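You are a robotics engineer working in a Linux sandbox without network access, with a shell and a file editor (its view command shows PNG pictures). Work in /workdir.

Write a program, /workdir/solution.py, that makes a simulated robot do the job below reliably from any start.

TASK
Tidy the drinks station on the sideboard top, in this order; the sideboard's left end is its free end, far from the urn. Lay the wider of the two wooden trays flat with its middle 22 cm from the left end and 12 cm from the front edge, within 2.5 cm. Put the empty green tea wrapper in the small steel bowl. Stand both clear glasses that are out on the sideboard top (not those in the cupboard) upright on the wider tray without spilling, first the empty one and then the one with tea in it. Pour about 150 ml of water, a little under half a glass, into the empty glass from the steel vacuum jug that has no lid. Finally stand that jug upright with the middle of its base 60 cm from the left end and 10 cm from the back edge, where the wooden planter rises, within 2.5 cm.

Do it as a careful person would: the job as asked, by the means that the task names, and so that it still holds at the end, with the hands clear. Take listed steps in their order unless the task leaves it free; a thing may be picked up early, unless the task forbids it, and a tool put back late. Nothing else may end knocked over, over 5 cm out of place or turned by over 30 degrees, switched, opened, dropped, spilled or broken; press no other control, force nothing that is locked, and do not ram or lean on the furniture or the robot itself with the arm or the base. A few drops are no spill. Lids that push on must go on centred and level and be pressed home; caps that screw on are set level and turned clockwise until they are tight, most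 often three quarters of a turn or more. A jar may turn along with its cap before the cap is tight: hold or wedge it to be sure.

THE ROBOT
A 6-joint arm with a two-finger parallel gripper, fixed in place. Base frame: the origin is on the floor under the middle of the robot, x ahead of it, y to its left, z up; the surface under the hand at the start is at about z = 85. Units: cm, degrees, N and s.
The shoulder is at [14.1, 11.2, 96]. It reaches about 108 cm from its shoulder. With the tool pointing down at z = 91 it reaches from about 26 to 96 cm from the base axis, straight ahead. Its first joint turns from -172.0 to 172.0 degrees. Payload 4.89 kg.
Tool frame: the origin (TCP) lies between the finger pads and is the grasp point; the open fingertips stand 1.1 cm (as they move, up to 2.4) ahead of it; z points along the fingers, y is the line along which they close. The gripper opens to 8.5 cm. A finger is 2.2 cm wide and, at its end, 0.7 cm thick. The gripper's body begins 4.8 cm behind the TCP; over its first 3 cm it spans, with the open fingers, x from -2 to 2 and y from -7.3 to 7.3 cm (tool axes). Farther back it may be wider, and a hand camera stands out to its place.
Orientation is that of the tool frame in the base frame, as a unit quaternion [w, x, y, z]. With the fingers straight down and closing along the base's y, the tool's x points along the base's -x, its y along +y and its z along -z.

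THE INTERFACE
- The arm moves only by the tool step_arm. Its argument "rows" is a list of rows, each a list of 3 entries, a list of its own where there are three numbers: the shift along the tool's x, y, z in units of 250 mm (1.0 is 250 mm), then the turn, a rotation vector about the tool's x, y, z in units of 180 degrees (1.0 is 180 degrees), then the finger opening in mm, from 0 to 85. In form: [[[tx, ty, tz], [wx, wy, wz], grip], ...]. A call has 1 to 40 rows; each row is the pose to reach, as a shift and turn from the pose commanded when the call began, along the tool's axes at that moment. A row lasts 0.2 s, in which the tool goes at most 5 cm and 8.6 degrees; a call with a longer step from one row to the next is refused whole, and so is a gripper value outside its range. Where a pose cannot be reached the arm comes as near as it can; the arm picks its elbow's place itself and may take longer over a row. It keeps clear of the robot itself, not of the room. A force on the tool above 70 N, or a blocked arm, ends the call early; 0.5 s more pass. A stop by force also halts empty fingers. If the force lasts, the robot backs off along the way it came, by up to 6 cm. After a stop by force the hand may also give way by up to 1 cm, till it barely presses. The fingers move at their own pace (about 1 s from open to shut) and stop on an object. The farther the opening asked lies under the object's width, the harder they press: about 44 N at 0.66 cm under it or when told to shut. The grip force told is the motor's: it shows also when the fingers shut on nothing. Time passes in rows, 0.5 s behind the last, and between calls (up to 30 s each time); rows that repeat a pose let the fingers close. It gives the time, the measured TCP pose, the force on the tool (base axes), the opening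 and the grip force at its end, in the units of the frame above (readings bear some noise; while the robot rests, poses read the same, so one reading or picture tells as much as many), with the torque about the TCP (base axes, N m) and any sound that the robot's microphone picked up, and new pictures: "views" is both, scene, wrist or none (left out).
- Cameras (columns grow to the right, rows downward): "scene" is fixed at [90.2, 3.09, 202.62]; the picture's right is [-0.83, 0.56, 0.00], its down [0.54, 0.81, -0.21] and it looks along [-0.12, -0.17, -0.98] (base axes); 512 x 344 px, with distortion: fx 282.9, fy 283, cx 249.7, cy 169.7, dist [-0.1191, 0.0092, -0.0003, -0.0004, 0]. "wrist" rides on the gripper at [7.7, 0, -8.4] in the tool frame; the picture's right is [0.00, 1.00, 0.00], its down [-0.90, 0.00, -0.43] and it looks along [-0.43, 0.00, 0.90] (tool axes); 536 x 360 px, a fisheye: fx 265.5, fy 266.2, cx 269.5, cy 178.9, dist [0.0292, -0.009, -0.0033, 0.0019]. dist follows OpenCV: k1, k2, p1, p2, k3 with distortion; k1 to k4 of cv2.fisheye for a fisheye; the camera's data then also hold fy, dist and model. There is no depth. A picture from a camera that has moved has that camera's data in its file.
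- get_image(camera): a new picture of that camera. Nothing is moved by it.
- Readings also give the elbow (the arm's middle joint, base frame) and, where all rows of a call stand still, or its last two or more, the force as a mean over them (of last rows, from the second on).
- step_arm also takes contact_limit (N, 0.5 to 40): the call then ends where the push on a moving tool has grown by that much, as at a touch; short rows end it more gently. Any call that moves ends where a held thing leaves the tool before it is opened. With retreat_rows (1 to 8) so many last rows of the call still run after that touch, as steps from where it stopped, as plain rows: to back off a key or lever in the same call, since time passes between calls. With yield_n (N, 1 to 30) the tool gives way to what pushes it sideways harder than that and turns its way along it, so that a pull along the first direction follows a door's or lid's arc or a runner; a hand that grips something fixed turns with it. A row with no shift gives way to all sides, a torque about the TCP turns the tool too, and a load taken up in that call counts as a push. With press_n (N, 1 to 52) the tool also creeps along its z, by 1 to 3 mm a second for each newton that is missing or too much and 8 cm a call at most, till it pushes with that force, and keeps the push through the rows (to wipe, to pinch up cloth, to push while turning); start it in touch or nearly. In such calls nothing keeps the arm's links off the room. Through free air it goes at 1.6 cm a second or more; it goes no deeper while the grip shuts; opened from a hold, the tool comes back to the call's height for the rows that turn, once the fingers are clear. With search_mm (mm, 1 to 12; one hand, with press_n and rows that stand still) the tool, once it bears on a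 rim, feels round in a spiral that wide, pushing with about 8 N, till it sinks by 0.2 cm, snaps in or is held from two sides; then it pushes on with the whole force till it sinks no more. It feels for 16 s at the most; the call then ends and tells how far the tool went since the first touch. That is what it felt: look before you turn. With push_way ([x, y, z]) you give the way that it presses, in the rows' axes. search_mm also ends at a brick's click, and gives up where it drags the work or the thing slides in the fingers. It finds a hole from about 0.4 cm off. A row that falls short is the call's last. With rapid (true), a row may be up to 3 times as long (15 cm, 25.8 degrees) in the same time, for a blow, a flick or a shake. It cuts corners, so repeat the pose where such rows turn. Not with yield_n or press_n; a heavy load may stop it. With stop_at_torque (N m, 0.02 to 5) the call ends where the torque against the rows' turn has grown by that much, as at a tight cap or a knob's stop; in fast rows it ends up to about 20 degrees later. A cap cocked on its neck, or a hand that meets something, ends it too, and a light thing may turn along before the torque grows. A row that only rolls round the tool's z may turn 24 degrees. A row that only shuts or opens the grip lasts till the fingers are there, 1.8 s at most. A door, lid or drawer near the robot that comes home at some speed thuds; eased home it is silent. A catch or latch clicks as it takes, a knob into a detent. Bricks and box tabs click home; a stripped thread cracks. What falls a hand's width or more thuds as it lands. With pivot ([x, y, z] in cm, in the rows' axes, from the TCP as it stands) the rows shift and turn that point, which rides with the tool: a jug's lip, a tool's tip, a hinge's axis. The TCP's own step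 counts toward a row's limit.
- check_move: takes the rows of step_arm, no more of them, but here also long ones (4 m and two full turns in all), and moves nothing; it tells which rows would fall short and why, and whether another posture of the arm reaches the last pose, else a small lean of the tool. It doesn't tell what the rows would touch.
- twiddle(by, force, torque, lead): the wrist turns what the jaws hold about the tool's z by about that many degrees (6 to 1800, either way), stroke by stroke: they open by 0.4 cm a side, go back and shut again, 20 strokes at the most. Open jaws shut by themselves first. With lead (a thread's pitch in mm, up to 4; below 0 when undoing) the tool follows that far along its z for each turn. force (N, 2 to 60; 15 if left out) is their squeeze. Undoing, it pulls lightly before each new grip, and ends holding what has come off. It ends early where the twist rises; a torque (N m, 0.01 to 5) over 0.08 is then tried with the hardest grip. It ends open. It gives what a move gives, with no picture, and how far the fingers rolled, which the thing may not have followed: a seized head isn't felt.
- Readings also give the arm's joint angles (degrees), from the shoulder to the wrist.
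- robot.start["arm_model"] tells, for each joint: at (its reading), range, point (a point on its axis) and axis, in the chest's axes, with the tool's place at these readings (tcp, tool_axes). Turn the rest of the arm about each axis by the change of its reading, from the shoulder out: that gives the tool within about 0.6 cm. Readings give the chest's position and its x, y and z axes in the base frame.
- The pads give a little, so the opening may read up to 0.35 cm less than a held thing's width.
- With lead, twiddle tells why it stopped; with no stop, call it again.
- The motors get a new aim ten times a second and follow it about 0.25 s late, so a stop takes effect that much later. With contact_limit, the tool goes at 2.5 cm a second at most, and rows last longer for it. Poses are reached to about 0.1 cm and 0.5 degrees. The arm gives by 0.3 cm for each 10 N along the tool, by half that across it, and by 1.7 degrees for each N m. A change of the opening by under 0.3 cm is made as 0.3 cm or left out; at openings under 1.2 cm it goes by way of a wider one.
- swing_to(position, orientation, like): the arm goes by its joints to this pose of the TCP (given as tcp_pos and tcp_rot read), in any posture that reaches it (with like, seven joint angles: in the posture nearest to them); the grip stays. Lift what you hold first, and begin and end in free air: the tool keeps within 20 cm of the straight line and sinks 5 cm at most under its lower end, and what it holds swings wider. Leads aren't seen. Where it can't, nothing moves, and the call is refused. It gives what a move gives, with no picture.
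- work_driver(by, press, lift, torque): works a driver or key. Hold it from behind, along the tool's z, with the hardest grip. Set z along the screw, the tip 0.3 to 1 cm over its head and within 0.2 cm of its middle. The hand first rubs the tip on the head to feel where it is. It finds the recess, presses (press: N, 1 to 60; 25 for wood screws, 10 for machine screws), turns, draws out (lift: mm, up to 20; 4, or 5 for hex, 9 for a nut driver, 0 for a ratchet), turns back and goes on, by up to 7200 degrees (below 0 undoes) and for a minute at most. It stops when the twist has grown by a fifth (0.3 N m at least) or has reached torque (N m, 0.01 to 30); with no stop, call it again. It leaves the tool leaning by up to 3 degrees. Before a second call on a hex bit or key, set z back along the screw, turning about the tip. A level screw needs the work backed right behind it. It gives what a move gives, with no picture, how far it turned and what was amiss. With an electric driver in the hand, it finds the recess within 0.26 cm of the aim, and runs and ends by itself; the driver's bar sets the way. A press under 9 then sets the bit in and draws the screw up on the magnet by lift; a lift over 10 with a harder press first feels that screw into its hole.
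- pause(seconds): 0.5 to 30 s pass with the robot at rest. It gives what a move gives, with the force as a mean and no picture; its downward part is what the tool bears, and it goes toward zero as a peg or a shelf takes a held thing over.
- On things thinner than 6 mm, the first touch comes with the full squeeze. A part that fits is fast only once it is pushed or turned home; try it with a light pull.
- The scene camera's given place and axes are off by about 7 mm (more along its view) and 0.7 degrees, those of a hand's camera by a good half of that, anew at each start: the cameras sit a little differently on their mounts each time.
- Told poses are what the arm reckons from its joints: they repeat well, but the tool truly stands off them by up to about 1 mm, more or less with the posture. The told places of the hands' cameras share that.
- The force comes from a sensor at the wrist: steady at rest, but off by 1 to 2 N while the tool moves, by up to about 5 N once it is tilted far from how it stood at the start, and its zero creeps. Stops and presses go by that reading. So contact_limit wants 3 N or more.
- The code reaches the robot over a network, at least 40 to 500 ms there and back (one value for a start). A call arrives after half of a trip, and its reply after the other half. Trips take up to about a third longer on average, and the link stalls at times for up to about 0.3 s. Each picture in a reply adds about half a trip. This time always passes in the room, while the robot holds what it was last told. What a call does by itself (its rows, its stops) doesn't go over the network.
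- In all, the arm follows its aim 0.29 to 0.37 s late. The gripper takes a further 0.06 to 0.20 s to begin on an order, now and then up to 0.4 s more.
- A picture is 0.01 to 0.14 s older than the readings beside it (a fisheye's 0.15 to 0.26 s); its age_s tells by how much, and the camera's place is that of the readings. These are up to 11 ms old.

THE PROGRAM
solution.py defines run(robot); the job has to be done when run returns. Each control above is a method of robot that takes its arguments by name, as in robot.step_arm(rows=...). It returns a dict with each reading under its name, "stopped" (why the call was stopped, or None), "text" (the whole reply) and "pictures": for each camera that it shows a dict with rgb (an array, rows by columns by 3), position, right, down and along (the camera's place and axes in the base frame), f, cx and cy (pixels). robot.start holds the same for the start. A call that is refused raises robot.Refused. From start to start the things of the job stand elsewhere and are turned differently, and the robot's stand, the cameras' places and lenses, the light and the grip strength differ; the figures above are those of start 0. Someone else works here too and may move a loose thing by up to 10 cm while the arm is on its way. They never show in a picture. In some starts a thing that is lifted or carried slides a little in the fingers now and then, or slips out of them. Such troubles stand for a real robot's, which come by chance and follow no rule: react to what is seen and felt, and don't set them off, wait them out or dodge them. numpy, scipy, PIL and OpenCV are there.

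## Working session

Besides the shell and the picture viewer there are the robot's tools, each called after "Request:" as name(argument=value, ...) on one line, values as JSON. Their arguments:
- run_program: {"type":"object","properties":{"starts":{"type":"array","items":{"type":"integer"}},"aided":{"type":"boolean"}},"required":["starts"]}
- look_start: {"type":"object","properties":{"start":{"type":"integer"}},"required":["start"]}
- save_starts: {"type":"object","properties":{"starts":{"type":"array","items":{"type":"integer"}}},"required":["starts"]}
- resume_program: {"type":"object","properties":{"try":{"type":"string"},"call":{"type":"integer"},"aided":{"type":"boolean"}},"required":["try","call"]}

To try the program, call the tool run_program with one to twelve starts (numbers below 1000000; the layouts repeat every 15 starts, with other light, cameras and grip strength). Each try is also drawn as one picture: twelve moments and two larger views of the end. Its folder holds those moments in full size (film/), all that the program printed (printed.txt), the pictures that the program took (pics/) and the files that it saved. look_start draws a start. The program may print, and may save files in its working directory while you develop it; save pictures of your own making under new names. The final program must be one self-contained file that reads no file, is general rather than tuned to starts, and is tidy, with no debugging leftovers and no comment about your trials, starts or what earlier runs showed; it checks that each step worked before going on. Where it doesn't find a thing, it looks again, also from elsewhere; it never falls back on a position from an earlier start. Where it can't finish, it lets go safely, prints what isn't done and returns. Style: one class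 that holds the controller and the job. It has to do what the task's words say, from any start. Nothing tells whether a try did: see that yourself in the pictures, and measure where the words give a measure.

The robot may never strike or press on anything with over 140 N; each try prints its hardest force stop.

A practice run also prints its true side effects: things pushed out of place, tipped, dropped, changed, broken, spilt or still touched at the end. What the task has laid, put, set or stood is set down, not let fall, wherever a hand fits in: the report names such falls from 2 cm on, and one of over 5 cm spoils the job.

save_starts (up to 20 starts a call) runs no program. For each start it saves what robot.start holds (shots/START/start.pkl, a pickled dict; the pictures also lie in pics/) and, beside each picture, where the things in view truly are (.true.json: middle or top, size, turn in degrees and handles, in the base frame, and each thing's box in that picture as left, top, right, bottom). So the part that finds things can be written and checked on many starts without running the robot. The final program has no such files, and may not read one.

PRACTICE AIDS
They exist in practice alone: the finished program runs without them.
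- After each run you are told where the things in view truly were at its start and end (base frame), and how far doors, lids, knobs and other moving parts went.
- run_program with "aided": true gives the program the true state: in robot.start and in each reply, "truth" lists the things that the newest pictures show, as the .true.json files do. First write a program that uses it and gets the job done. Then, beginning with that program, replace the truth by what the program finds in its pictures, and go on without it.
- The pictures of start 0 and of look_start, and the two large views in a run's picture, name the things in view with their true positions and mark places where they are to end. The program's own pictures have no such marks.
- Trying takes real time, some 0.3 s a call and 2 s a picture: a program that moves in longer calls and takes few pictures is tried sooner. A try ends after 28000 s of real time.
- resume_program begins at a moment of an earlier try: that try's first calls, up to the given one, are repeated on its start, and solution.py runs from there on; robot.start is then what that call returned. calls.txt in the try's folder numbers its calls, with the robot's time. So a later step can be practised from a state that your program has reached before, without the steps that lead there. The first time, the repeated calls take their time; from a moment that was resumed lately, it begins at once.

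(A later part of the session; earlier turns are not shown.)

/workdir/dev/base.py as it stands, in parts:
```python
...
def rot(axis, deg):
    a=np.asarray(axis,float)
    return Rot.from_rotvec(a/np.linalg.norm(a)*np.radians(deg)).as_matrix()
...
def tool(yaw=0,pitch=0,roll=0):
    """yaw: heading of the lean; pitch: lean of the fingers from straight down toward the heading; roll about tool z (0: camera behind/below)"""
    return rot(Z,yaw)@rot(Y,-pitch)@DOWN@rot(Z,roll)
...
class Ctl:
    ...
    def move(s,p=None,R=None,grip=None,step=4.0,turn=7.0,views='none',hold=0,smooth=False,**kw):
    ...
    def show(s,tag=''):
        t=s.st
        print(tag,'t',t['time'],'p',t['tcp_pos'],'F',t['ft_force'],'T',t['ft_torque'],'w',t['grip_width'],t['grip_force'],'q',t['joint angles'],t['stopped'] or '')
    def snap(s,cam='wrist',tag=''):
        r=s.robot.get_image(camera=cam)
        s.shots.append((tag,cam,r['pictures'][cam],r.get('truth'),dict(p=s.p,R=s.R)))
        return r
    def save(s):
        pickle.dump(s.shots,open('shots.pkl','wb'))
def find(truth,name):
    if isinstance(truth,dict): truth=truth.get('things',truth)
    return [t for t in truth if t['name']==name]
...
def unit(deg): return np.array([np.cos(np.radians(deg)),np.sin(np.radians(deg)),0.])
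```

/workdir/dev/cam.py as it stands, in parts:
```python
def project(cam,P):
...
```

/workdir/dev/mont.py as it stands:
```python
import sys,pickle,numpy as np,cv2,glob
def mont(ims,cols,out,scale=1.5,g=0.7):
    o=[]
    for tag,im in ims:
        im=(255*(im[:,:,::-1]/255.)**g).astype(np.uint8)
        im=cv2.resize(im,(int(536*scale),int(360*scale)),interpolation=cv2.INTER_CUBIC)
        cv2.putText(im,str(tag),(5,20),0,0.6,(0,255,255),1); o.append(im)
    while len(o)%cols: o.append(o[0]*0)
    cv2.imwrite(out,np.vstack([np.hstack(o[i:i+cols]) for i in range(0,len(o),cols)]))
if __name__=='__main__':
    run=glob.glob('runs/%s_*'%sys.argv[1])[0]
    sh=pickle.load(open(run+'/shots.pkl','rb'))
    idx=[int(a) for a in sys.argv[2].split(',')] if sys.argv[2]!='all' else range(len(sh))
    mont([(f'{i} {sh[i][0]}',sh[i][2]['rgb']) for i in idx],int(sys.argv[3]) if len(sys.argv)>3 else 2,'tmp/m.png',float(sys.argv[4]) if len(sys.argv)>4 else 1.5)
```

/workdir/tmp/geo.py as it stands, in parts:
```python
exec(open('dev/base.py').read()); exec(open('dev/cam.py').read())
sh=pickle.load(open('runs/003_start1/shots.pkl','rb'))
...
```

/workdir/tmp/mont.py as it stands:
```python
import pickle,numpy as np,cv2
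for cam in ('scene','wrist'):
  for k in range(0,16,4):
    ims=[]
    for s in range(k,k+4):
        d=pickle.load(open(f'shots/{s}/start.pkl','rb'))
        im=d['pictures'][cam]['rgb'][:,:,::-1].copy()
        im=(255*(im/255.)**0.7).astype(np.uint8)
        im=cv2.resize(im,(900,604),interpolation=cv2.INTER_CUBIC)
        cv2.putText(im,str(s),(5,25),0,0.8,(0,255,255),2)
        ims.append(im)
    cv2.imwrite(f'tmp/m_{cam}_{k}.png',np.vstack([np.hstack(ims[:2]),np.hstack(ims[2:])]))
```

Request:
run_program(starts=[1], aided=true)

```text
start 1: the program ran to its end; ended at 130 s after 49 calls; force stops 0; side effects: none; picture: runs/008_start1/film.png
truly, at the start (base frame, cm): wide wooden tray middle [89.7, 4.6, 85.9], turned -163.0 degrees; sideboard top top [68.9, -62.5, 85.0], turned -90.0 degrees; empty tea wrapper middle [43.7, -50.3, 86.1], its own corners [[40.6, -49.0, 86.1], [41.4, -54.1, 86.0], [48.3, -52.4, 86.0], [46.6, -45.9, 86.2]], 100% lying open; steel bowl middle [57.9, -16.9, 87.6], turned -12.0 degrees; glass middle [77.6, -42.3, 89.3], turned -82.0 degrees; glass middle [75.0, -24.0, 89.3], turned -90.0 degrees; open vacuum jug middle [97.0, 27.7, 99.9], turned 167.0 degrees; jug row's left end top [98.0, -24.5, 85.0], turned -90.0 degrees; narrow wooden tray middle [44.0, -50.0, 85.9], turned -90.0 degrees; torn wrapper scrap middle [57.8, -16.9, 85.5], its own corners [[57.5, -18.1, 85.6], [59.5, -17.3, 85.4], [58.3, -16.6, 85.5], [56.5, -15.6, 85.5]], 100% lying open
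truly, at the end (base frame, cm): wide wooden tray middle [44.9, 14.1, 85.9], turned -93.0 degrees; sideboard top top [68.9, -62.5, 85.0], turned -90.0 degrees; empty tea wrapper middle [43.7, -50.3, 86.1], its own corners [[40.6, -49.0, 86.1], [41.4, -54.1, 86.0], [48.3, -52.4, 86.0], [46.6, -45.9, 86.2]], 100% lying open; steel bowl middle [57.9, -16.9, 87.6], turned -12.0 degrees; glass middle [45.4, 20.4, 90.1], turned -62.0 degrees; glass middle [45.1, 7.6, 90.1], turned -67.0 degrees; open vacuum jug middle [97.0, 27.7, 99.9], turned 167.0 degrees; jug row's left end top [98.0, -24.5, 85.0], turned -90.0 degrees; torn wrapper scrap middle [57.8, -16.9, 85.5], its own corners [[57.5, -18.1, 85.6], [59.5, -17.3, 85.4], [58.3, -16.6, 85.5], [56.5, -15.6, 85.5]], 100% lying open
truly, parts that move: tea jug lid turns from 0 (shut) to 78 (open) degrees: -0 at the start, -0 to -0 on the way, -0 at the end; water jug lid turns from 0 (shut) to 78 (open) degrees: -0 at the start, -0 to -0 on the way, -0 at the end; middle left sideboard drawer slides from 0 (shut) to 320 (open) mm: 0 at the start, 0 to 0 on the way, 0 at the end
-0.15, 0.04, -0.02] w 0.59 25.9 q [1.1, -13.8, 0.0, 134.9, 136.0, 85.7, 2.3] 
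[{'name': 'glass', 'centre': [45.4, 20.5, 92.4], 'size': [9.4, 9.2, 8.6], 'yaw': -63.0, 'tilt': 2, 'foot_top_z': [87.9, 96.9]}, {'name': 'glass', 'centre': [75.0, -24.0, 89.3], 'size': [9.4, 9.2, 8.6], 'yaw': -90.0, 'tilt': 0, 'foot_top_z': [85.0, 93.6]}]
  stopped: stopped in row 13: the force on the tool changed by as much as was asked; the commanded pose now lies on the row's line, as far along as the tool got
down t 73.3 p [45.04, 15.91, 94.09] F [-0.4, 0.7, -2.5] T [-0.21, -0.08, 0.02] w 0.59 26.1 q [1.0, -11.5, 0.0, 137.0, 140.4, 85.7, 2.2] 
[{'name': 'glass', 'centre': [45.4, 20.4, 90.1], 'size': [9.4, 9.2, 8.6], 'yaw': -62.0, 'tilt': 0, 'foot_top_z': [85.8, 94.4]}, {'name': 'glass', 'centre': [75.0, -24.0, 89.3], 'size': [9.4, 9.2, 8.6], 'yaw': -90.0, 'tilt': 0, 'foot_top_z': [85.0, 93.6]}]
at t 91.9 p [73.11, -28.02, 93.23] F [-0.3, 1.0, 0.5] T [-0.13, -0.05, -0.01] w 3.49 0.1 q [-35.9, 29.5, 0.0, 89.4, 132.9, 82.2, -9.3] 
shut t 97.7 p [73.13, -28.0, 93.21] F [0.0, 0.5, 0.9] T [-0.23, 0.12, -0.01] w 0.56 25.6 q [-35.7, 29.6, 0.0, 89.3, 132.9, 82.7, -9.2] 
lift t 104.3 p [73.15, -28.02, 96.26] F [0.0, 1.1, -3.7] T [-0.3, 0.06, -0.06] w 0.56 25.9 q [-35.7, 27.7, 0.0, 87.2, 129.0, 82.7, -9.2] 
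[{'name': 'glass', 'centre': [45.4, 20.4, 90.1], 'size': [9.4, 9.2, 8.6], 'yaw': -62.0, 'tilt': 0, 'foot_top_z': [85.8, 94.4]}, {'name': 'glass', 'centre': [75.3, -24.0, 92.5], 'size': [9.4, 9.2, 8.6], 'yaw': -93.0, 'tilt': 2, 'foot_top_z': [88.0, 97.0]}]
over t 115.2 p [44.89, 3.21, 96.17] F [0.2, 0.5, -3.6] T [-0.21, 0.01, 0.0] w 0.56 26.0 q [-22.3, -20.0, 0.0, 138.3, 130.4, 79.7, -20.4] 
[{'name': 'glass', 'centre': [45.4, 20.4, 90.1], 'size': [9.4, 9.2, 8.6], 'yaw': -62.0, 'tilt': 0, 'foot_top_z': [85.8, 94.4]}, {'name': 'glass', 'centre': [45.2, 7.7, 92.4], 'size': [9.4, 9.2, 8.6], 'yaw': -69.0, 'tilt': 2, 'foot_top_z': [87.8, 96.9]}]
  stopped: stopped in row 13: the force on the tool changed by as much as was asked; the commanded pose now lies on the row's line, as far along as the tool got
down t 121.6 p [44.9, 3.17, 94.03] F [0.0, 1.0, -2.5] T [-0.29, 0.03, -0.01] w 0.56 26.4 q [-22.3, -17.7, 0.0, 140.6, 135.0, 79.7, -20.4] 
[{'name': 'glass', 'centre': [45.4, 20.4, 90.1], 'size': [9.4, 9.2, 8.6], 'yaw': -62.0, 'tilt': 0, 'foot_top_z': [85.8, 94.4]}, {'name': 'glass', 'centre': [45.1, 7.6, 90.1], 'size': [9.4, 9.2, 8.6], 'yaw': -67.0, 'tilt': 0, 'foot_top_z': [85.8, 94.4]}]
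```

```bash
cd /workdir; sed -e "s/'name': '[a-z ]*', //g; s/'size': \[[^]]*\], //g; s/ q \[.*//" runs/008_start1/printed.txt | cut -c1-220; tail -1 runs/008_start1/calls.txt; python3 dev/mont.py 008 1,2,3,6,10,12 3 1.1
```

```text
  stopped: stopped in row 10: the force on the tool changed by as much as was asked; the commanded pose now lies on the row's line, as far along as the tool got
touch t 10.1 p [89.71, 4.54, 86.74] F [0.3, -0.2, 0.5] T [0.02, -0.01, -0.01] w 8.52 0.3
press t 12.0 p [89.71, 4.56, 86.72] F [-3.3, 0.1, 19.2] T [0.09, 0.22, -0.01] w 8.57 0.6
drag t 21.2 p [43.96, 13.56, 86.65] F [4.9, -1.9, 21.1] T [0.09, -0.15, -0.09] w 8.69 2.8
  stopped: stopped in row 3: the held thing left the tool; the commanded pose is now the measured one
{'centre': [44.9, 14.1, 85.9], 'yaw': -93.0, 'tilt': 0, 'foot_top_z': [85.0, 86.8]}
at t 38.0 p [75.73, -46.3, 93.21] F [0.0, 1.1, 1.3] T [-0.14, 0.02, -0.04] w 3.52 0.0
shut t 43.8 p [75.72, -46.3, 93.2] F [-0.5, 0.8, 1.1] T [-0.18, 0.06, -0.02] w 0.59 26.2
lift t 50.3 p [75.74, -46.3, 96.17] F [0.1, 0.8, -2.9] T [-0.22, 0.04, -0.03] w 0.59 26.2
[{'centre': [78.0, -42.4, 92.4], 'yaw': -88.0, 'tilt': 2, 'foot_top_z': [87.9, 96.9]}, {'centre': [75.0, -24.0, 89.3], 'yaw': -90.0, 'tilt': 0, 'foot_top_z': [85.0, 93.6]}]
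over t 66.9 p [45.01, 15.95, 96.25] F [0.4, 0.4, -2.4] T [-0.15, 0.04, -0.02] w 0.59 25.9
[{'centre': [45.4, 20.5, 92.4], 'yaw': -63.0, 'tilt': 2, 'foot_top_z': [87.9, 96.9]}, {'centre': [75.0, -24.0, 89.3], 'yaw': -90.0, 'tilt': 0, 'foot_top_z': [85.0, 93.6]}]
  stopped: stopped in row 13: the force on the tool changed by as much as was asked; the commanded pose now lies on the row's line, as far along as the tool got
down t 73.3 p [45.04, 15.91, 94.09] F [-0.4, 0.7, -2.5] T [-0.21, -0.08, 0.02] w 0.59 26.1
[{'centre': [45.4, 20.4, 90.1], 'yaw': -62.0, 'tilt': 0, 'foot_top_z': [85.8, 94.4]}, {'centre': [75.0, -24.0, 89.3], 'yaw': -90.0, 'tilt': 0, 'foot_top_z': [85.0, 93.6]}]
at t 91.9 p [73.11, -28.02, 93.23] F [-0.3, 1.0, 0.5] T [-0.13, -0.05, -0.01] w 3.49 0.1
shut t 97.7 p [73.13, -28.0, 93.21] F [0.0, 0.5, 0.9] T [-0.23, 0.12, -0.01] w 0.56 25.6
lift t 104.3 p [73.15, -28.02, 96.26] F [0.0, 1.1, -3.7] T [-0.3, 0.06, -0.06] w 0.56 25.9
[{'centre': [45.4, 20.4, 90.1], 'yaw': -62.0, 'tilt': 0, 'foot_top_z': [85.8, 94.4]}, {'centre': [75.3, -24.0, 92.5], 'yaw': -93.0, 'tilt': 2, 'foot_top_z': [88.0, 97.0]}]
over t 115.2 p [44.89, 3.21, 96.17] F [0.2, 0.5, -3.6] T [-0.21, 0.01, 0.0] w 0.56 26.0
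[{'centre': [45.4, 20.4, 90.1], 'yaw': -62.0, 'tilt': 0, 'foot_top_z': [85.8, 94.4]}, {'centre': [45.2, 7.7, 92.4], 'yaw': -69.0, 'tilt': 2, 'foot_top_z': [87.8, 96.9]}]
  stopped: stopped in row 13: the force on the tool changed by as much as was asked; the commanded pose now lies on the row's line, as far along as the tool got
down t 121.6 p [44.9, 3.17, 94.03] F [0.0, 1.0, -2.5] T [-0.29, 0.03, -0.01] w 0.56 26.4
[{'centre': [45.4, 20.4, 90.1], 'yaw': -62.0, 'tilt': 0, 'foot_top_z': [85.8, 94.4]}, {'centre': [45.1, 7.6, 90.1], 'yaw': -67.0, 'tilt': 0, 'foot_top_z': [85.8, 94.4]}]
49 129.8 s step_arm
```

View /workdir/tmp/m.png

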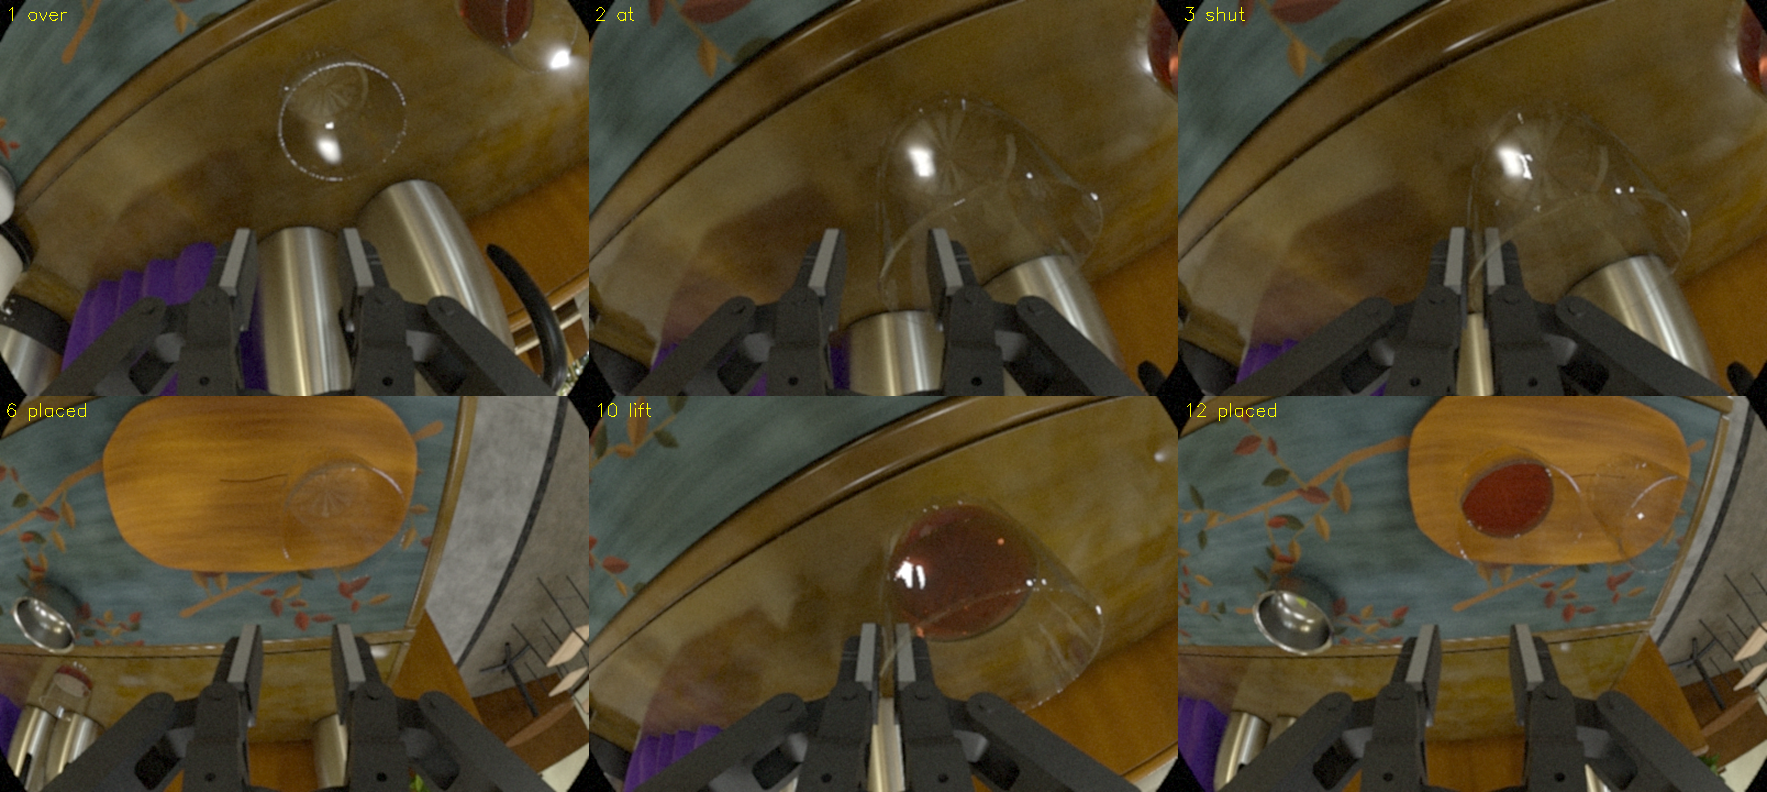

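```bash
cd /workdir && cat > dev/e5.py <<'E'
def run(robot):
    c=Ctl(robot)
    def tr(name,cam='scene',tag=''):
        r=c.snap(cam,tag); return find(r['truth'],name)
    def rest(tag,s=1.0):
        c.st=robot.pause(seconds=s); c.show(tag)
    def jug(tag):
        j=tr('open vacuum jug','scene',tag)[0]; print('   ',{k:j[k] for k in j if k not in('name','size')}); return j
    j=jug('before'); sp=j['yaw']-180; base=np.array(j['centre'])+unit(sp)*2.45; base[2]=85
    g=np.array([45.4,20.4,85.8])
    PITCH=50; GZ=20.0; LEAN=-6
    def hold(base,sp,tilt):
        Rj=rot(Z,sp)@rot(Y,tilt); R=Rj@rot(Y,LEAN)@tool(90,PITCH)
        return np.array(base)+Rj@[-10.6,0,GZ]-R[:,2]*0.4,R
    def lip(L,sp,tilt):
        Rj=rot(Z,sp)@rot(Y,tilt); return hold(np.array(L)-Rj@[6,0,29.5],sp,tilt)
    p,R=hold(base,sp,0)
    c.move(p-R[:,2]*10,R,grip=36); c.snap('wrist','pre'); c.move(p,R,step=2,contact_limit=10); rest('at',3); c.snap('wrist','at')
    c.move(grip=0,hold=6); rest('shut'); c.snap('wrist','shut')
    c.move(c.p+[0,0,5],step=0.7); rest('lift',3); jug('lift'); c.snap('wrist','lift')
    c.move(*hold([85,25,90],-50,0),smooth=True,step=2.5,turn=5); c.move(*hold([70,36,92],-95,0),smooth=True,step=2.5,turn=5)
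    def at(tilt):
        z=max(98,88.5+29.5*np.cos(np.radians(tilt)))+max(0,(50-tilt)*0.05); back=1.8+max(0,50-tilt)*0.25
        return lip([g[0]-unit(-95)[0]*back,g[1]-unit(-95)[1]*back,z],-95,tilt)
    for t in (0,15,30,40): c.move(*at(t),smooth=True,step=2.5,turn=4); rest(f't{t}',2); jug('')
    for k in range(3):
        rest('ref',8); c.move(*at(48),turn=2); c.move(*at(40),turn=2)
    rest('ref',8); f0=c.st['ft_force'][2]
    for t in range(46,100,2):
        c.move(*at(t),turn=1); rest(f't{t}',3); jug(f't{t}')
        extra=[l for l in c.st['text'].split('\n') if not l.startswith(('time','tcp','ft_','grip','joint','elbow','chest'))]
        if extra: print(extra)
        if t%6==0: c.snap('wrist',f't{t}')
        if c.st['ft_force'][2]>f0+1.6: break
    rest('more',5); rest('more',5); c.snap('wrist','end')
    for tt in range(t,40,-5): c.move(*at(tt),turn=3)
    c.move(*at(40),turn=2)
    for k in range(3):
        rest('ref',8); c.move(*at(48),turn=2); c.move(*at(40),turn=2)
    print(tr('glass'))
    c.save()
E
cat dev/base.py dev/e5.py > solution.py
```

```text
(no output)
```

Request:
resume_program(try="008_start1", call=49, aided=true)

```text
start 1: the program ran to its end; ended at 500 s after 153 calls; force stops 0; side effects: jug open tipped; jug open is still touched; picture: runs/009_start1/film.png
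truly, at the start (base frame, cm): wide wooden tray middle [89.7, 4.6, 85.9], turned -163.0 degrees; sideboard top top [68.9, -62.5, 85.0], turned -90.0 degrees; empty tea wrapper middle [43.7, -50.3, 86.1], its own corners [[40.6, -49.0, 86.1], [41.4, -54.1, 86.0], [48.3, -52.4, 86.0], [46.6, -45.9, 86.2]], 100% lying open; steel bowl middle [57.9, -16.9, 87.6], turned -12.0 degrees; glass middle [77.6, -42.3, 89.3], turned -82.0 degrees; glass middle [75.0, -24.0, 89.3], turned -90.0 degrees; open vacuum jug middle [97.0, 27.7, 99.9], turned 167.0 degrees; jug row's left end top [98.0, -24.5, 85.0], turned -90.0 degrees; narrow wooden tray middle [44.0, -50.0, 85.9], turned -90.0 degrees; torn wrapper scrap middle [57.8, -16.9, 85.5], its own corners [[57.5, -18.1, 85.6], [59.5, -17.3, 85.4], [58.3, -16.6, 85.5], [56.5, -15.6, 85.5]], 100% lying open
truly, at the end (base frame, cm): wide wooden tray middle [44.9, 14.1, 85.9], turned -93.0 degrees; sideboard top top [68.9, -62.5, 85.0], turned -90.0 degrees; empty tea wrapper middle [43.7, -50.3, 86.1], its own corners [[40.6, -49.0, 86.1], [41.4, -54.1, 86.0], [48.3, -52.4, 86.0], [46.6, -45.9, 86.2]], 100% lying open; steel bowl middle [57.9, -16.9, 87.6], turned -12.0 degrees; glass middle [45.4, 20.4, 90.1], turned -62.0 degrees; glass middle [45.1, 7.6, 90.1], turned -67.0 degrees; open vacuum jug middle [47.0, 40.5, 105.4], turned 85.0 degrees; jug row's left end top [98.0, -24.5, 85.0], turned -90.0 degrees
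truly, parts that move: tea jug lid turns from 0 (shut) to 78 (open) degrees: -0 at the start, -0 to -0 on the way, -0 at the end; water jug lid turns from 0 (shut) to 78 (open) degrees: -0 at the start, -0 to -0 on the way, -0 at the end
14.3]]}
['mean force: [-1.84, 0.43, -10.95]']
t90 t 397.3 p [46.01, 31.41, 114.64] F [-1.6, 0.4, -11.4] T [-0.88, -0.05, -0.23] w 1.77 26.8 q [11.5, -0.1, 0.0, 145.1, 230.5, 67.2, 83.7] 
    {'centre': [47.0, 36.2, 105.7], 'yaw': 98.0, 'tilt': 82, 'foot_top_z': [94.4, 117.0], 'handles': [[46.6, 31.3, 114.7]]}
['mean force: [-1.85, 0.34, -11.5]']
t92 t 404.6 p [46.03, 30.8, 114.94] F [-2.7, 0.4, -11.2] T [-0.94, -0.02, -0.31] w 1.8 26.6 q [9.3, 0.5, 0.0, 145.6, 233.4, 64.3, 85.9] 
    {'centre': [47.1, 35.9, 106.2], 'yaw': 106.0, 'tilt': 84, 'foot_top_z': [95.3, 117.1], 'handles': [[46.6, 30.7, 115.0]]}
['mean force: [-2.19, 0.22, -11.25]']
t94 t 410.9 p [45.98, 30.3, 115.24] F [-1.9, 0.6, -11.1] T [-0.95, -0.02, -0.3] w 1.8 26.3 q [8.0, 0.4, 0.0, 146.0, 234.9, 62.8, 87.9] 
    {'centre': [47.0, 35.6, 106.7], 'yaw': 113.0, 'tilt': 85, 'foot_top_z': [96.1, 117.2], 'handles': [[46.6, 30.2, 115.3]]}
['mean force: [-2.05, 0.57, -10.93]']
t96 t 417.3 p [45.84, 29.65, 115.5] F [-2.1, 0.0, -11.3] T [-0.95, -0.01, -0.23] w 1.8 27.2 q [6.7, 0.5, 0.0, 146.7, 237.0, 61.9, 89.8] 
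    {'centre': [47.0, 35.2, 107.1], 'yaw': 126.0, 'tilt': 87, 'foot_top_z': [96.8, 117.3], 'handles': [[46.4, 29.6, 115.6]]}
['mean force: [-2.06, 0.15, -11.16]']
t98 t 424.4 p [45.86, 29.01, 115.76] F [-2.0, 0.5, -11.2] T [-0.94, -0.01, -0.29] w 1.84 26.9 q [4.5, 1.3, 0.0, 147.1, 240.1, 59.2, 92.4] 
    {'centre': [47.0, 34.9, 107.5], 'yaw': 154.0, 'tilt': 89, 'foot_top_z': [97.7, 117.3], 'handles': [[46.4, 29.0, 115.9]]}
['mean force: [-1.99, 0.45, -11.11]']
more t 431.3 p [45.86, 29.01, 115.76] F [-1.7, 0.5, -11.2] T [-0.94, -0.01, -0.27] w 1.84 27.3 q [4.5, 1.3, 0.0, 147.1, 240.1, 59.2, 92.4] 
more t 437.3 p [45.86, 29.01, 115.76] F [-2.3, 0.3, -10.8] T [-0.95, 0.02, -0.29] w 1.84 27.2 q [4.5, 1.3, 0.0, 147.1, 240.1, 59.2, 92.4] 
ref t 468.4 p [47.11, 43.31, 115.21] F [-1.4, 1.1, -10.5] T [0.06, -0.19, -0.21] w 1.56 26.2 q [40.4, 0.1, 0.0, 118.2, 174.1, 106.9, 52.5] 
ref t 481.8 p [47.1, 43.31, 115.23] F [-1.1, 1.0, -11.2] T [0.1, -0.23, -0.16] w 1.56 27.1 q [40.4, 0.2, 0.0, 118.6, 175.4, 107.0, 52.5] 
ref t 494.7 p [47.08, 43.31, 115.18] F [-0.9, 1.0, -10.7] T [0.09, -0.17, -0.16] w 1.56 26.8 q [40.4, 0.2, 0.0, 118.6, 175.4, 106.9, 52.4] 
[{'name': 'glass', 'centre': [45.4, 20.4, 90.1], 'size': [9.4, 9.2, 8.6], 'yaw': -62.0, 'tilt': 0, 'foot_top_z': [85.8, 94.4]}, {'name': 'glass', 'centre': [45.1, 7.6, 90.1], 'size': [9.4, 9.2, 8.6], 'yaw': -67.0, 'tilt': 0, 'foot_top_z': [85.8, 94.4]}]
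```

```bash
cd /workdir; python3 - <<'E'
import re
L=open('runs/009_start1/printed.txt').read().split('\n')
out=''
for l in L:
    if l.startswith('    {'):
        m=re.search(r"'centre': (\[.*?\]).*'tilt': (\d+)",l); out+=' | '+m.group(1)+' tilt '+m.group(2)
    elif l.startswith("['mean"): out+=' '+l[13:]
    else: out+='\n'+re.sub(r' q \[.*','',l)[:120]
print(out)
E
python3 -c "
import pickle
sh=pickle.load(open('runs/009_start1/shots.pkl','rb')); print([(i,s[0]) for i,s in enumerate(sh) if s[1]=='wrist'])"
```

```text
 | [97.0, 27.7, 99.9] tilt 0
at t 144.1 p [88.93, 29.3, 105.27] F [-1.2, -1.1, -0.3] T [0.19, -0.23, -0.09] w 3.6 0.0
shut t 150.0 p [88.91, 29.31, 105.25] F [-0.2, 0.5, 0.1] T [0.24, 0.25, -0.1] w 1.56 26.9
lift t 158.5 p [88.85, 29.27, 110.24] F [-1.3, -0.4, -11.2] T [0.49, 0.74, -0.14] w 1.8 27.0 | [96.2, 26.6, 104.3] tilt 5
t0 t 175.5 p [47.78, 51.32, 111.36] F [-0.5, 1.9, -10.5] T [0.81, -0.29, -0.19] w 1.84 27.4 | [46.0, 43.8, 104.9] tilt 5
t15 t 181.5 p [47.67, 49.28, 114.14] F [-0.7, 1.7, -10.8] T [0.58, -0.21, -0.2] w 1.6 27.1 | [46.8, 43.0, 106.3] tilt 15
t30 t 187.8 p [47.35, 46.2, 115.3] F [-0.9, 0.9, -10.2] T [0.3, -0.14, -0.12] w 1.56 27.3 | [46.6, 41.9, 106.2] tilt 29
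t40 t 193.5 p [47.08, 43.21, 115.19] F [-1.6, 1.4, -10.9] T [0.01, -0.23, -0.21] w 1.51 27.3 | [46.6, 40.5, 105.5] tilt 38
ref t 203.1 p [47.08, 43.21, 115.19] F [-1.4, 1.2, -11.1] T [0.04, -0.23, -0.2] w 1.51 26.8
ref t 216.2 p [47.05, 43.33, 115.18] F [-0.8, 0.5, -10.5] T [0.08, -0.12, -0.09] w 1.51 26.2
ref t 229.4 p [47.04, 43.32, 115.25] F [-1.3, 0.1, -10.8] T [0.11, -0.22, -0.06] w 1.51 26.5
ref t 243.4 p [47.05, 43.35, 115.31] F [-1.3, 1.2, -10.6] T [0.03, -0.15, -0.2] w 1.51 27.1
t46 t 249.8 p [46.92, 41.37, 114.7] F [-1.6, 1.5, -10.8] T [-0.15, -0.2, -0.26] w 1.51 26.7 | [46.6, 39.6, 104.8] tilt 44  [-1.45, 1.52, -10.72]']
t48 t 256.4 p [46.85, 40.65, 114.53] F [-1.7, 1.1, -10.4] T [-0.2, -0.13, -0.21] w 1.51 26.7 | [46.6, 39.3, 104.5] tilt 46  [-1.4, 1.06, -10.3]']
t50 t 263.3 p [46.81, 39.83, 114.2] F [-1.7, 1.4, -10.1] T [-0.26, -0.12, -0.25] w 1.51 26.8 | [46.5, 38.9, 104.2] tilt 48  [-1.73, 1.14, -10.24]']
t52 t 269.7 p [46.77, 39.74, 114.06] F [-1.5, 0.8, -10.8] T [-0.25, -0.19, -0.19] w 1.51 27.0 | [46.5, 39.1, 104.0] tilt 50  [-1.65, 1.0, -10.58]']
t54 t 276.1 p [46.74, 39.45, 113.85] F [-1.7, 0.6, -10.7] T [-0.3, -0.18, -0.17] w 1.51 26.9 | [46.6, 39.2, 103.8] tilt 52  [-1.85, 0.77, -10.64]']
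t56 t 283.1 p [46.78, 39.05, 113.62] F [-1.4, 0.5, -10.6] T [-0.35, -0.12, -0.16] w 1.51 26.4 | [46.6, 39.1, 103.5] tilt 54  [-1.43, 0.57, -10.52]']
t58 t 289.5 p [46.73, 38.84, 113.37] F [-1.2, 0.7, -10.3] T [-0.42, -0.09, -0.18] w 1.51 26.9 | [46.7, 39.2, 103.3] tilt 56  [-1.38, 0.85, -10.3]']
t60 t 296.1 p [46.66, 38.48, 112.96] F [-1.6, 0.7, -10.5] T [-0.46, -0.13, -0.18] w 1.51 27.2 | [46.6, 39.2, 102.9] tilt 58  [-1.61, 0.61, -10.48]']
t62 t 303.1 p [46.65, 38.1, 112.7] F [-1.8, 1.0, -10.8] T [-0.52, -0.16, -0.24] w 1.51 26.7 | [46.6, 39.2, 102.7] tilt 60  [-1.91, 0.89, -10.57]']
t64 t 309.5 p [46.59, 37.79, 112.34] F [-2.1, 0.2, -10.3] T [-0.55, -0.1, -0.18] w 1.51 26.6 | [46.6, 39.2, 102.3] tilt 62  [-1.62, 0.68, -10.09]']
t66 t 316.0 p [46.6, 37.39, 111.91] F [-1.6, 1.0, -10.6] T [-0.63, -0.12, -0.23] w 1.51 26.7 | [46.6, 39.1, 102.0] tilt 64  [-1.78, 1.05, -10.65]']
t68 t 323.1 p [46.56, 36.89, 111.57] F [-1.9, 0.8, -10.4] T [-0.66, -0.08, -0.24] w 1.56 26.2 | [46.7, 39.0, 101.7] tilt 66  [-1.99, 0.77, -10.43]']
t70 t 329.6 p [46.48, 36.58, 111.02] F [-1.5, 0.4, -10.9] T [-0.65, -0.1, -0.19] w 1.56 27.0 | [46.8, 38.8, 101.2] tilt 67  [-1.66, 0.39, -10.83]']
t72 t 335.8 p [46.4, 36.12, 110.97] F [-1.3, 0.6, -10.9] T [-0.7, -0.07, -0.2] w 1.56 26.9 | [46.8, 38.7, 101.2] tilt 69  [-1.36, 0.61, -10.78]']
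t74 t 343.0 p [46.5, 35.62, 111.38] F [-1.3, 0.3, -10.9] T [-0.72, -0.09, -0.15] w 1.56 26.6 | [46.9, 38.5, 101.7] tilt 70  [-1.32, 0.49, -10.85]']
t76 t 349.6 p [46.42, 35.11, 111.86] F [-2.1, 0.6, -11.1] T [-0.72, -0.11, -0.27] w 1.6 27.3 | [47.0, 38.2, 102.2] tilt 71  [-2.13, 0.72, -11.0]']
t78 t 357.0 p [46.25, 34.73, 112.46] F [-2.5, 0.5, -11.3] T [-0.75, -0.12, -0.28] w 1.63 26.4 | [46.9, 38.0, 102.9] tilt 73  [-2.26, 0.56, -11.36]']
t80 t 364.1 p [46.34, 34.16, 112.79] F [-1.8, 0.5, -11.4] T [-0.76, -0.12, -0.24] w 1.63 27.0 | [47.0, 37.7, 103.3] tilt 74  [-1.86, 0.67, -11.47]']
t82 t 370.6 p [46.28, 33.61, 113.19] F [-1.7, 0.9, -11.0] T [-0.83, -0.04, -0.27] w 1.68 27.0 | [47.0, 37.4, 103.8] tilt 75  [-1.8, 0.73, -11.15]']
t84 t 377.0 p [46.2, 33.18, 113.54] F [-1.9, 1.1, -11.1] T [-0.84, -0.07, -0.33] w 1.72 26.8 | [47.0, 37.2, 104.3] tilt 77  [-2.08, 0.85, -11.03]']
t86 t 384.2 p [46.14, 32.57, 113.95] F [-2.7, 0.5, -11.7] T [-0.81, -0.12, -0.34] w 1.72 26.7 | [47.0, 36.8, 104.8] tilt 79  [-2.11, 0.59, -11.65]']
t88 t 390.7 p [46.12, 31.99, 114.23] F [-1.7, 0.3, -10.8] T [-0.92, 0.0, -0.22] w 1.77 26.5 | [47.0, 36.5, 105.2] tilt 80  [-1.84, 0.43, -10.95]']
t90 t 397.3 p [46.01, 31.41, 114.64] F [-1.6, 0.4, -11.4] T [-0.88, -0.05, -0.23] w 1.77 26.8 | [47.0, 36.2, 105.7] tilt 82  [-1.85, 0.34, -11.5]']
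t92 t 404.6 p [46.03, 30.8, 114.94] F [-2.7, 0.4, -11.2] T [-0.94, -0.02, -0.31] w 1.8 26.6 | [47.1, 35.9, 106.2] tilt 84  [-2.19, 0.22, -11.25]']
t94 t 410.9 p [45.98, 30.3, 115.24] F [-1.9, 0.6, -11.1] T [-0.95, -0.02, -0.3] w 1.8 26.3 | [47.0, 35.6, 106.7] tilt 85  [-2.05, 0.57, -10.93]']
t96 t 417.3 p [45.84, 29.65, 115.5] F [-2.1, 0.0, -11.3] T [-0.95, -0.01, -0.23] w 1.8 27.2 | [47.0, 35.2, 107.1] tilt 87  [-2.06, 0.15, -11.16]']
t98 t 424.4 p [45.86, 29.01, 115.76] F [-2.0, 0.5, -11.2] T [-0.94, -0.01, -0.29] w 1.84 26.9 | [47.0, 34.9, 107.5] tilt 89  [-1.99, 0.45, -11.11]']
more t 431.3 p [45.86, 29.01, 115.76] F [-1.7, 0.5, -11.2] T [-0.94, -0.01, -0.27] w 1.84 27.3
more t 437.3 p [45.86, 29.01, 115.76] F [-2.3, 0.3, -10.8] T [-0.95, 0.02, -0.29] w 1.84 27.2
ref t 468.4 p [47.11, 43.31, 115.21] F [-1.4, 1.1, -10.5] T [0.06, -0.19, -0.21] w 1.56 26.2
ref t 481.8 p [47.1, 43.31, 115.23] F [-1.1, 1.0, -11.2] T [0.1, -0.23, -0.16] w 1.56 27.1
ref t 494.7 p [47.08, 43.31, 115.18] F [-0.9, 1.0, -10.7] T [0.09, -0.17, -0.16] w 1.56 26.8
[{'name': 'glass', 'centre': [45.4, 20.4, 90.1], 'size': [9.4, 9.2, 8.6], 'yaw': -62.0, 'tilt': 0, 'foot_top_z': [85.8, 

[(1, 'pre'), (2, 'at'), (3, 'shut'), (5, 'lift'), (12, 't48'), (16, 't54'), (20, 't60'), (24, 't66'), (28, 't72'), (32, 't78'), (36, 't84'), (40, 't90'), (44, 't96'), (46, 'end')]
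```

```bash
cd /workdir && python3 dev/mont.py 009 2,5,20,40,45,46 3 1.1
```

```text
(no output)
```

View /workdir/tmp/m.png

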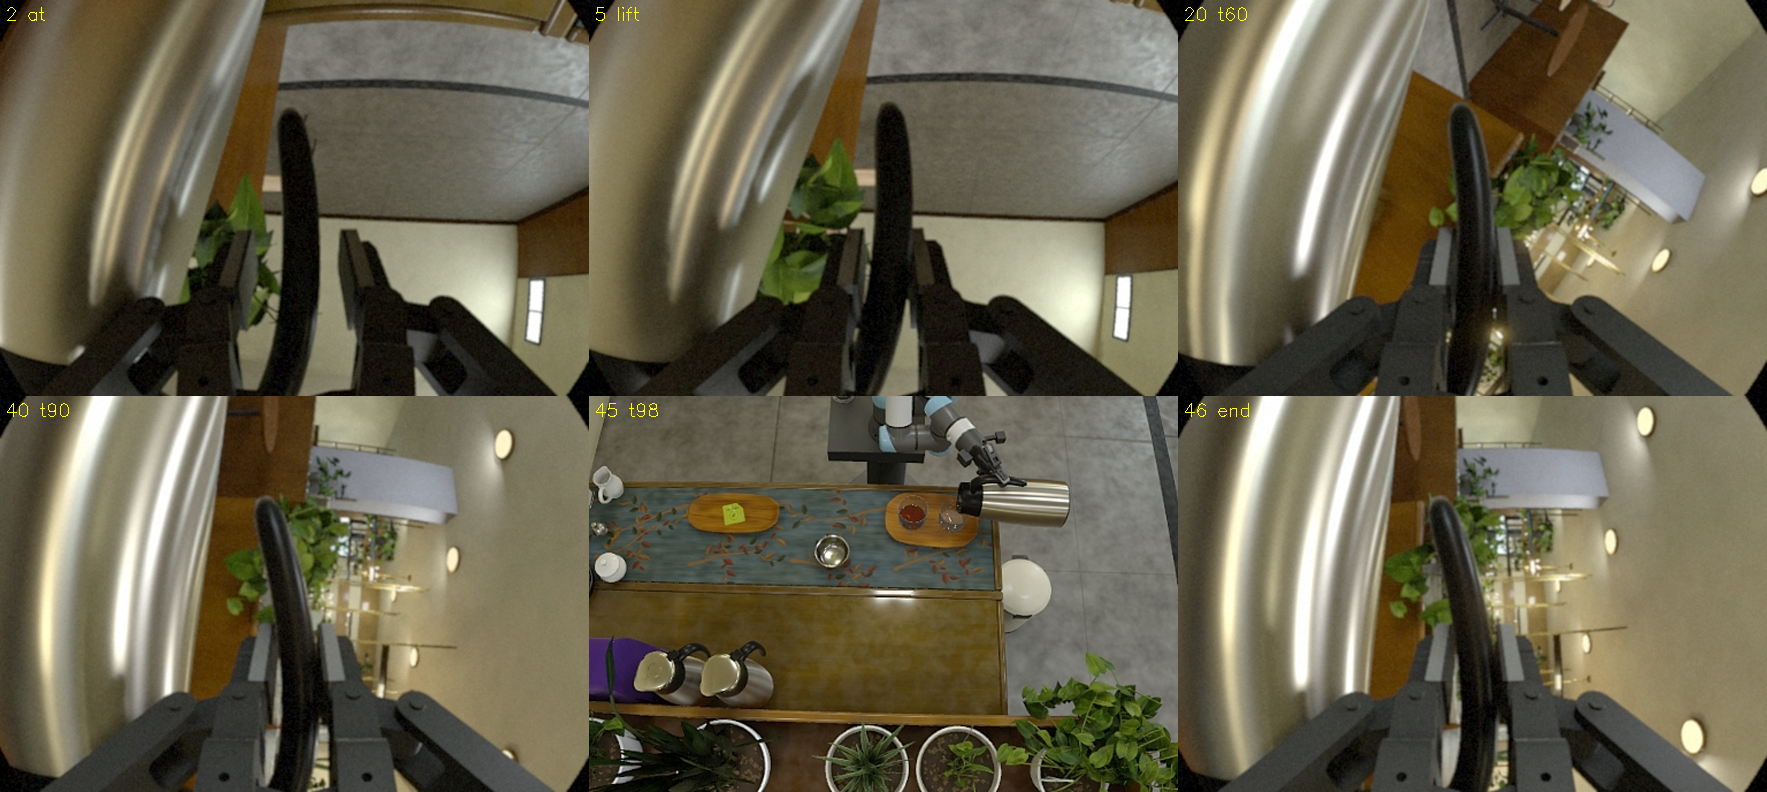

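```bash
cd /workdir && cat > tmp/z.py <<'E'
exec(open('dev/base.py').read()); exec(open('dev/cam.py').read())
sh=pickle.load(open('runs/009_start1/shots.pkl','rb'))
S=[s for s in sh if s[1]=='scene']
ims=[]
for s in [S[0],S[5]]+S[-14:-2:2]+S[-2:]:
    u,v=project(s[2],[45,20,90]).astype(int)
    im=s[2]['rgb'][v-35:v+25,u-35:u+35,::-1]; im=cv2.resize(im,None,fx=5,fy=5,interpolation=cv2.INTER_CUBIC); im=(255*(im/255.)**.7).astype(np.uint8)
    cv2.putText(im,s[0],(5,20),0,0.6,(0,255,255),1); ims.append(im)
cv2.imwrite('tmp/m.png',np.vstack([np.hstack(ims[:5]),np.hstack(ims[5:10])]))
E
python3 tmp/z.py; ls runs/009_start1/film
```

```text
00_0s.png
01_58s.png
02_96s.png
03_158s.png
04_216s.png
05_270s.png
06_324s.png
07_358s.png
08_385s.png
09_411s.png
10_448s.png
11_500s.png
```

View /workdir/tmp/m.png

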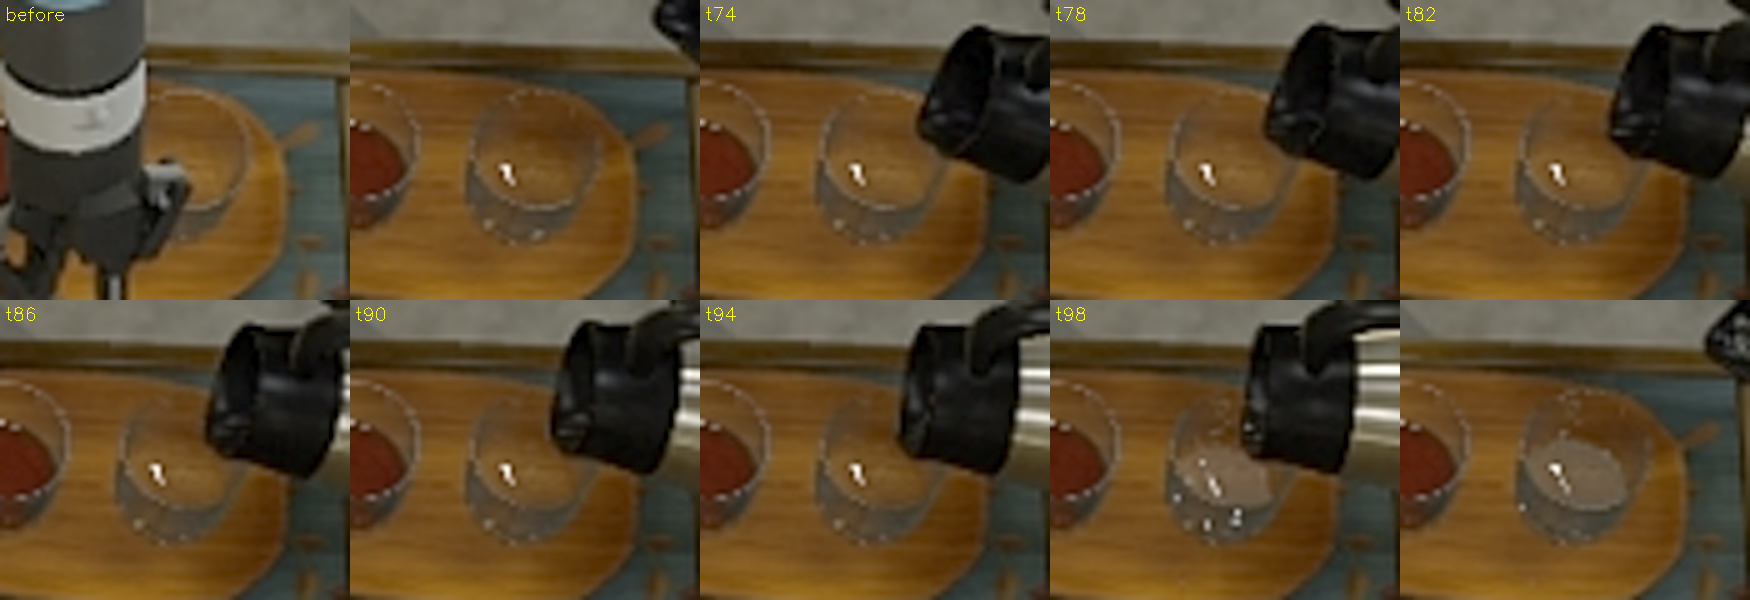

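```bash
cd /workdir && awk '$2>395 && $2<408' runs/009_start1/calls.txt; cat > dev/e6.py <<'E'
def run(robot):
    c=Ctl(robot); c.grip=0; log=[]
    def rd(tag,s=0.5):
        c.st=robot.pause(seconds=s); t=c.st
        log.append(dict(tag=tag,t=t['time'],p=t['tcp_pos'],q=t['tcp_rot'],F=t['ft_force'],T=t['ft_torque'],M=t.get('mean force'),w=t['grip_width'],text=t['text']))
    rd('x'); print(c.st.keys())
    L=np.array([45.8,21.0,99.0]); p0,R0=c.p,c.R; ax=unit(-5)
    def at(d):
        Q=rot(ax,d); return L+Q@(p0-L),Q@R0
    for k in range(12):
        c.move(*at(-2+(k%2)),turn=2); rd('w%d'%k,1.5)
    for d in range(2,24,1):
        c.move(*at(d),turn=2)
        for k in range(4): rd('d%d'%d,1.5)
        if d in (6,8,10,12,15,18):
            r=c.snap('scene',f'd{d}'); print(d,find(r['truth'],'open vacuum jug')[0]['tilt'])
        w=np.mean([l['M'][2] for l in log[-8:]]); w0=np.mean([l['M'][2] for l in log[1:13]])
        if w-w0>2.2: break
    c.move(*at(-1),turn=2)
    for k in range(12):
        c.move(*at(-2+(k%2)),turn=2); rd('v%d'%k,1.5)
    c.snap('scene','end')
    pickle.dump(log,open('log.pkl','wb'))
    c.save()
E
cat dev/base.py dev/e6.py > solution.py
```

```text
161 397.3 s pause
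162 397.8 s get_image
163 398.5 s get_image
164 400.5 s step_arm
165 404.6 s pause
166 405.1 s get_image
167 406.9 s step_arm
```

Request:
resume_program(try="009_start1", call=161, aided=true)

```text
start 1: the program ran to its end; ended at 660 s after 126 calls; force stops 0; side effects: jug open tipped; spilled 15 ml or g; jug open is still touched; something was spilt; picture: runs/010_start1/film.png
truly, at the start (base frame, cm): wide wooden tray middle [89.7, 4.6, 85.9], turned -163.0 degrees; sideboard top top [68.9, -62.5, 85.0], turned -90.0 degrees; empty tea wrapper middle [43.7, -50.3, 86.1], its own corners [[40.6, -49.0, 86.1], [41.4, -54.1, 86.0], [48.3, -52.4, 86.0], [46.6, -45.9, 86.2]], 100% lying open; steel bowl middle [57.9, -16.9, 87.6], turned -12.0 degrees; glass middle [77.6, -42.3, 89.3], turned -82.0 degrees; glass middle [75.0, -24.0, 89.3], turned -90.0 degrees; open vacuum jug middle [97.0, 27.7, 99.9], turned 167.0 degrees; jug row's left end top [98.0, -24.5, 85.0], turned -90.0 degrees; narrow wooden tray middle [44.0, -50.0, 85.9], turned -90.0 degrees; torn wrapper scrap middle [57.8, -16.9, 85.5], its own corners [[57.5, -18.1, 85.6], [59.5, -17.3, 85.4], [58.3, -16.6, 85.5], [56.5, -15.6, 85.5]], 100% lying open
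truly, at the end (base frame, cm): wide wooden tray middle [44.9, 14.1, 85.9], turned -93.0 degrees; sideboard top top [68.9, -62.5, 85.0], turned -90.0 degrees; empty tea wrapper middle [43.7, -50.3, 86.1], its own corners [[40.6, -49.0, 86.1], [41.4, -54.1, 86.0], [48.3, -52.4, 86.0], [46.6, -45.9, 86.2]], 100% lying open; steel bowl middle [57.9, -16.9, 87.6], turned -12.0 degrees; glass middle [45.4, 20.4, 90.1], turned -62.0 degrees; glass middle [45.1, 7.6, 90.1], turned -67.0 degrees; open vacuum jug middle [47.3, 36.7, 105.5], turned 108.0 degrees; jug row's left end top [98.0, -24.5, 85.0], turned -90.0 degrees
dict_keys(['stopped', 'text', 'time', 'tcp_pos', 'tcp_rot', 'ft_force', 'mean force', 'ft_torque', 'grip_width', 'grip_force', 'joint angles', 'elbow', 'chest position', 'chest axes', 'truth', 'pictures'])
6 86
8 88
10 90
12 91
15 95
```

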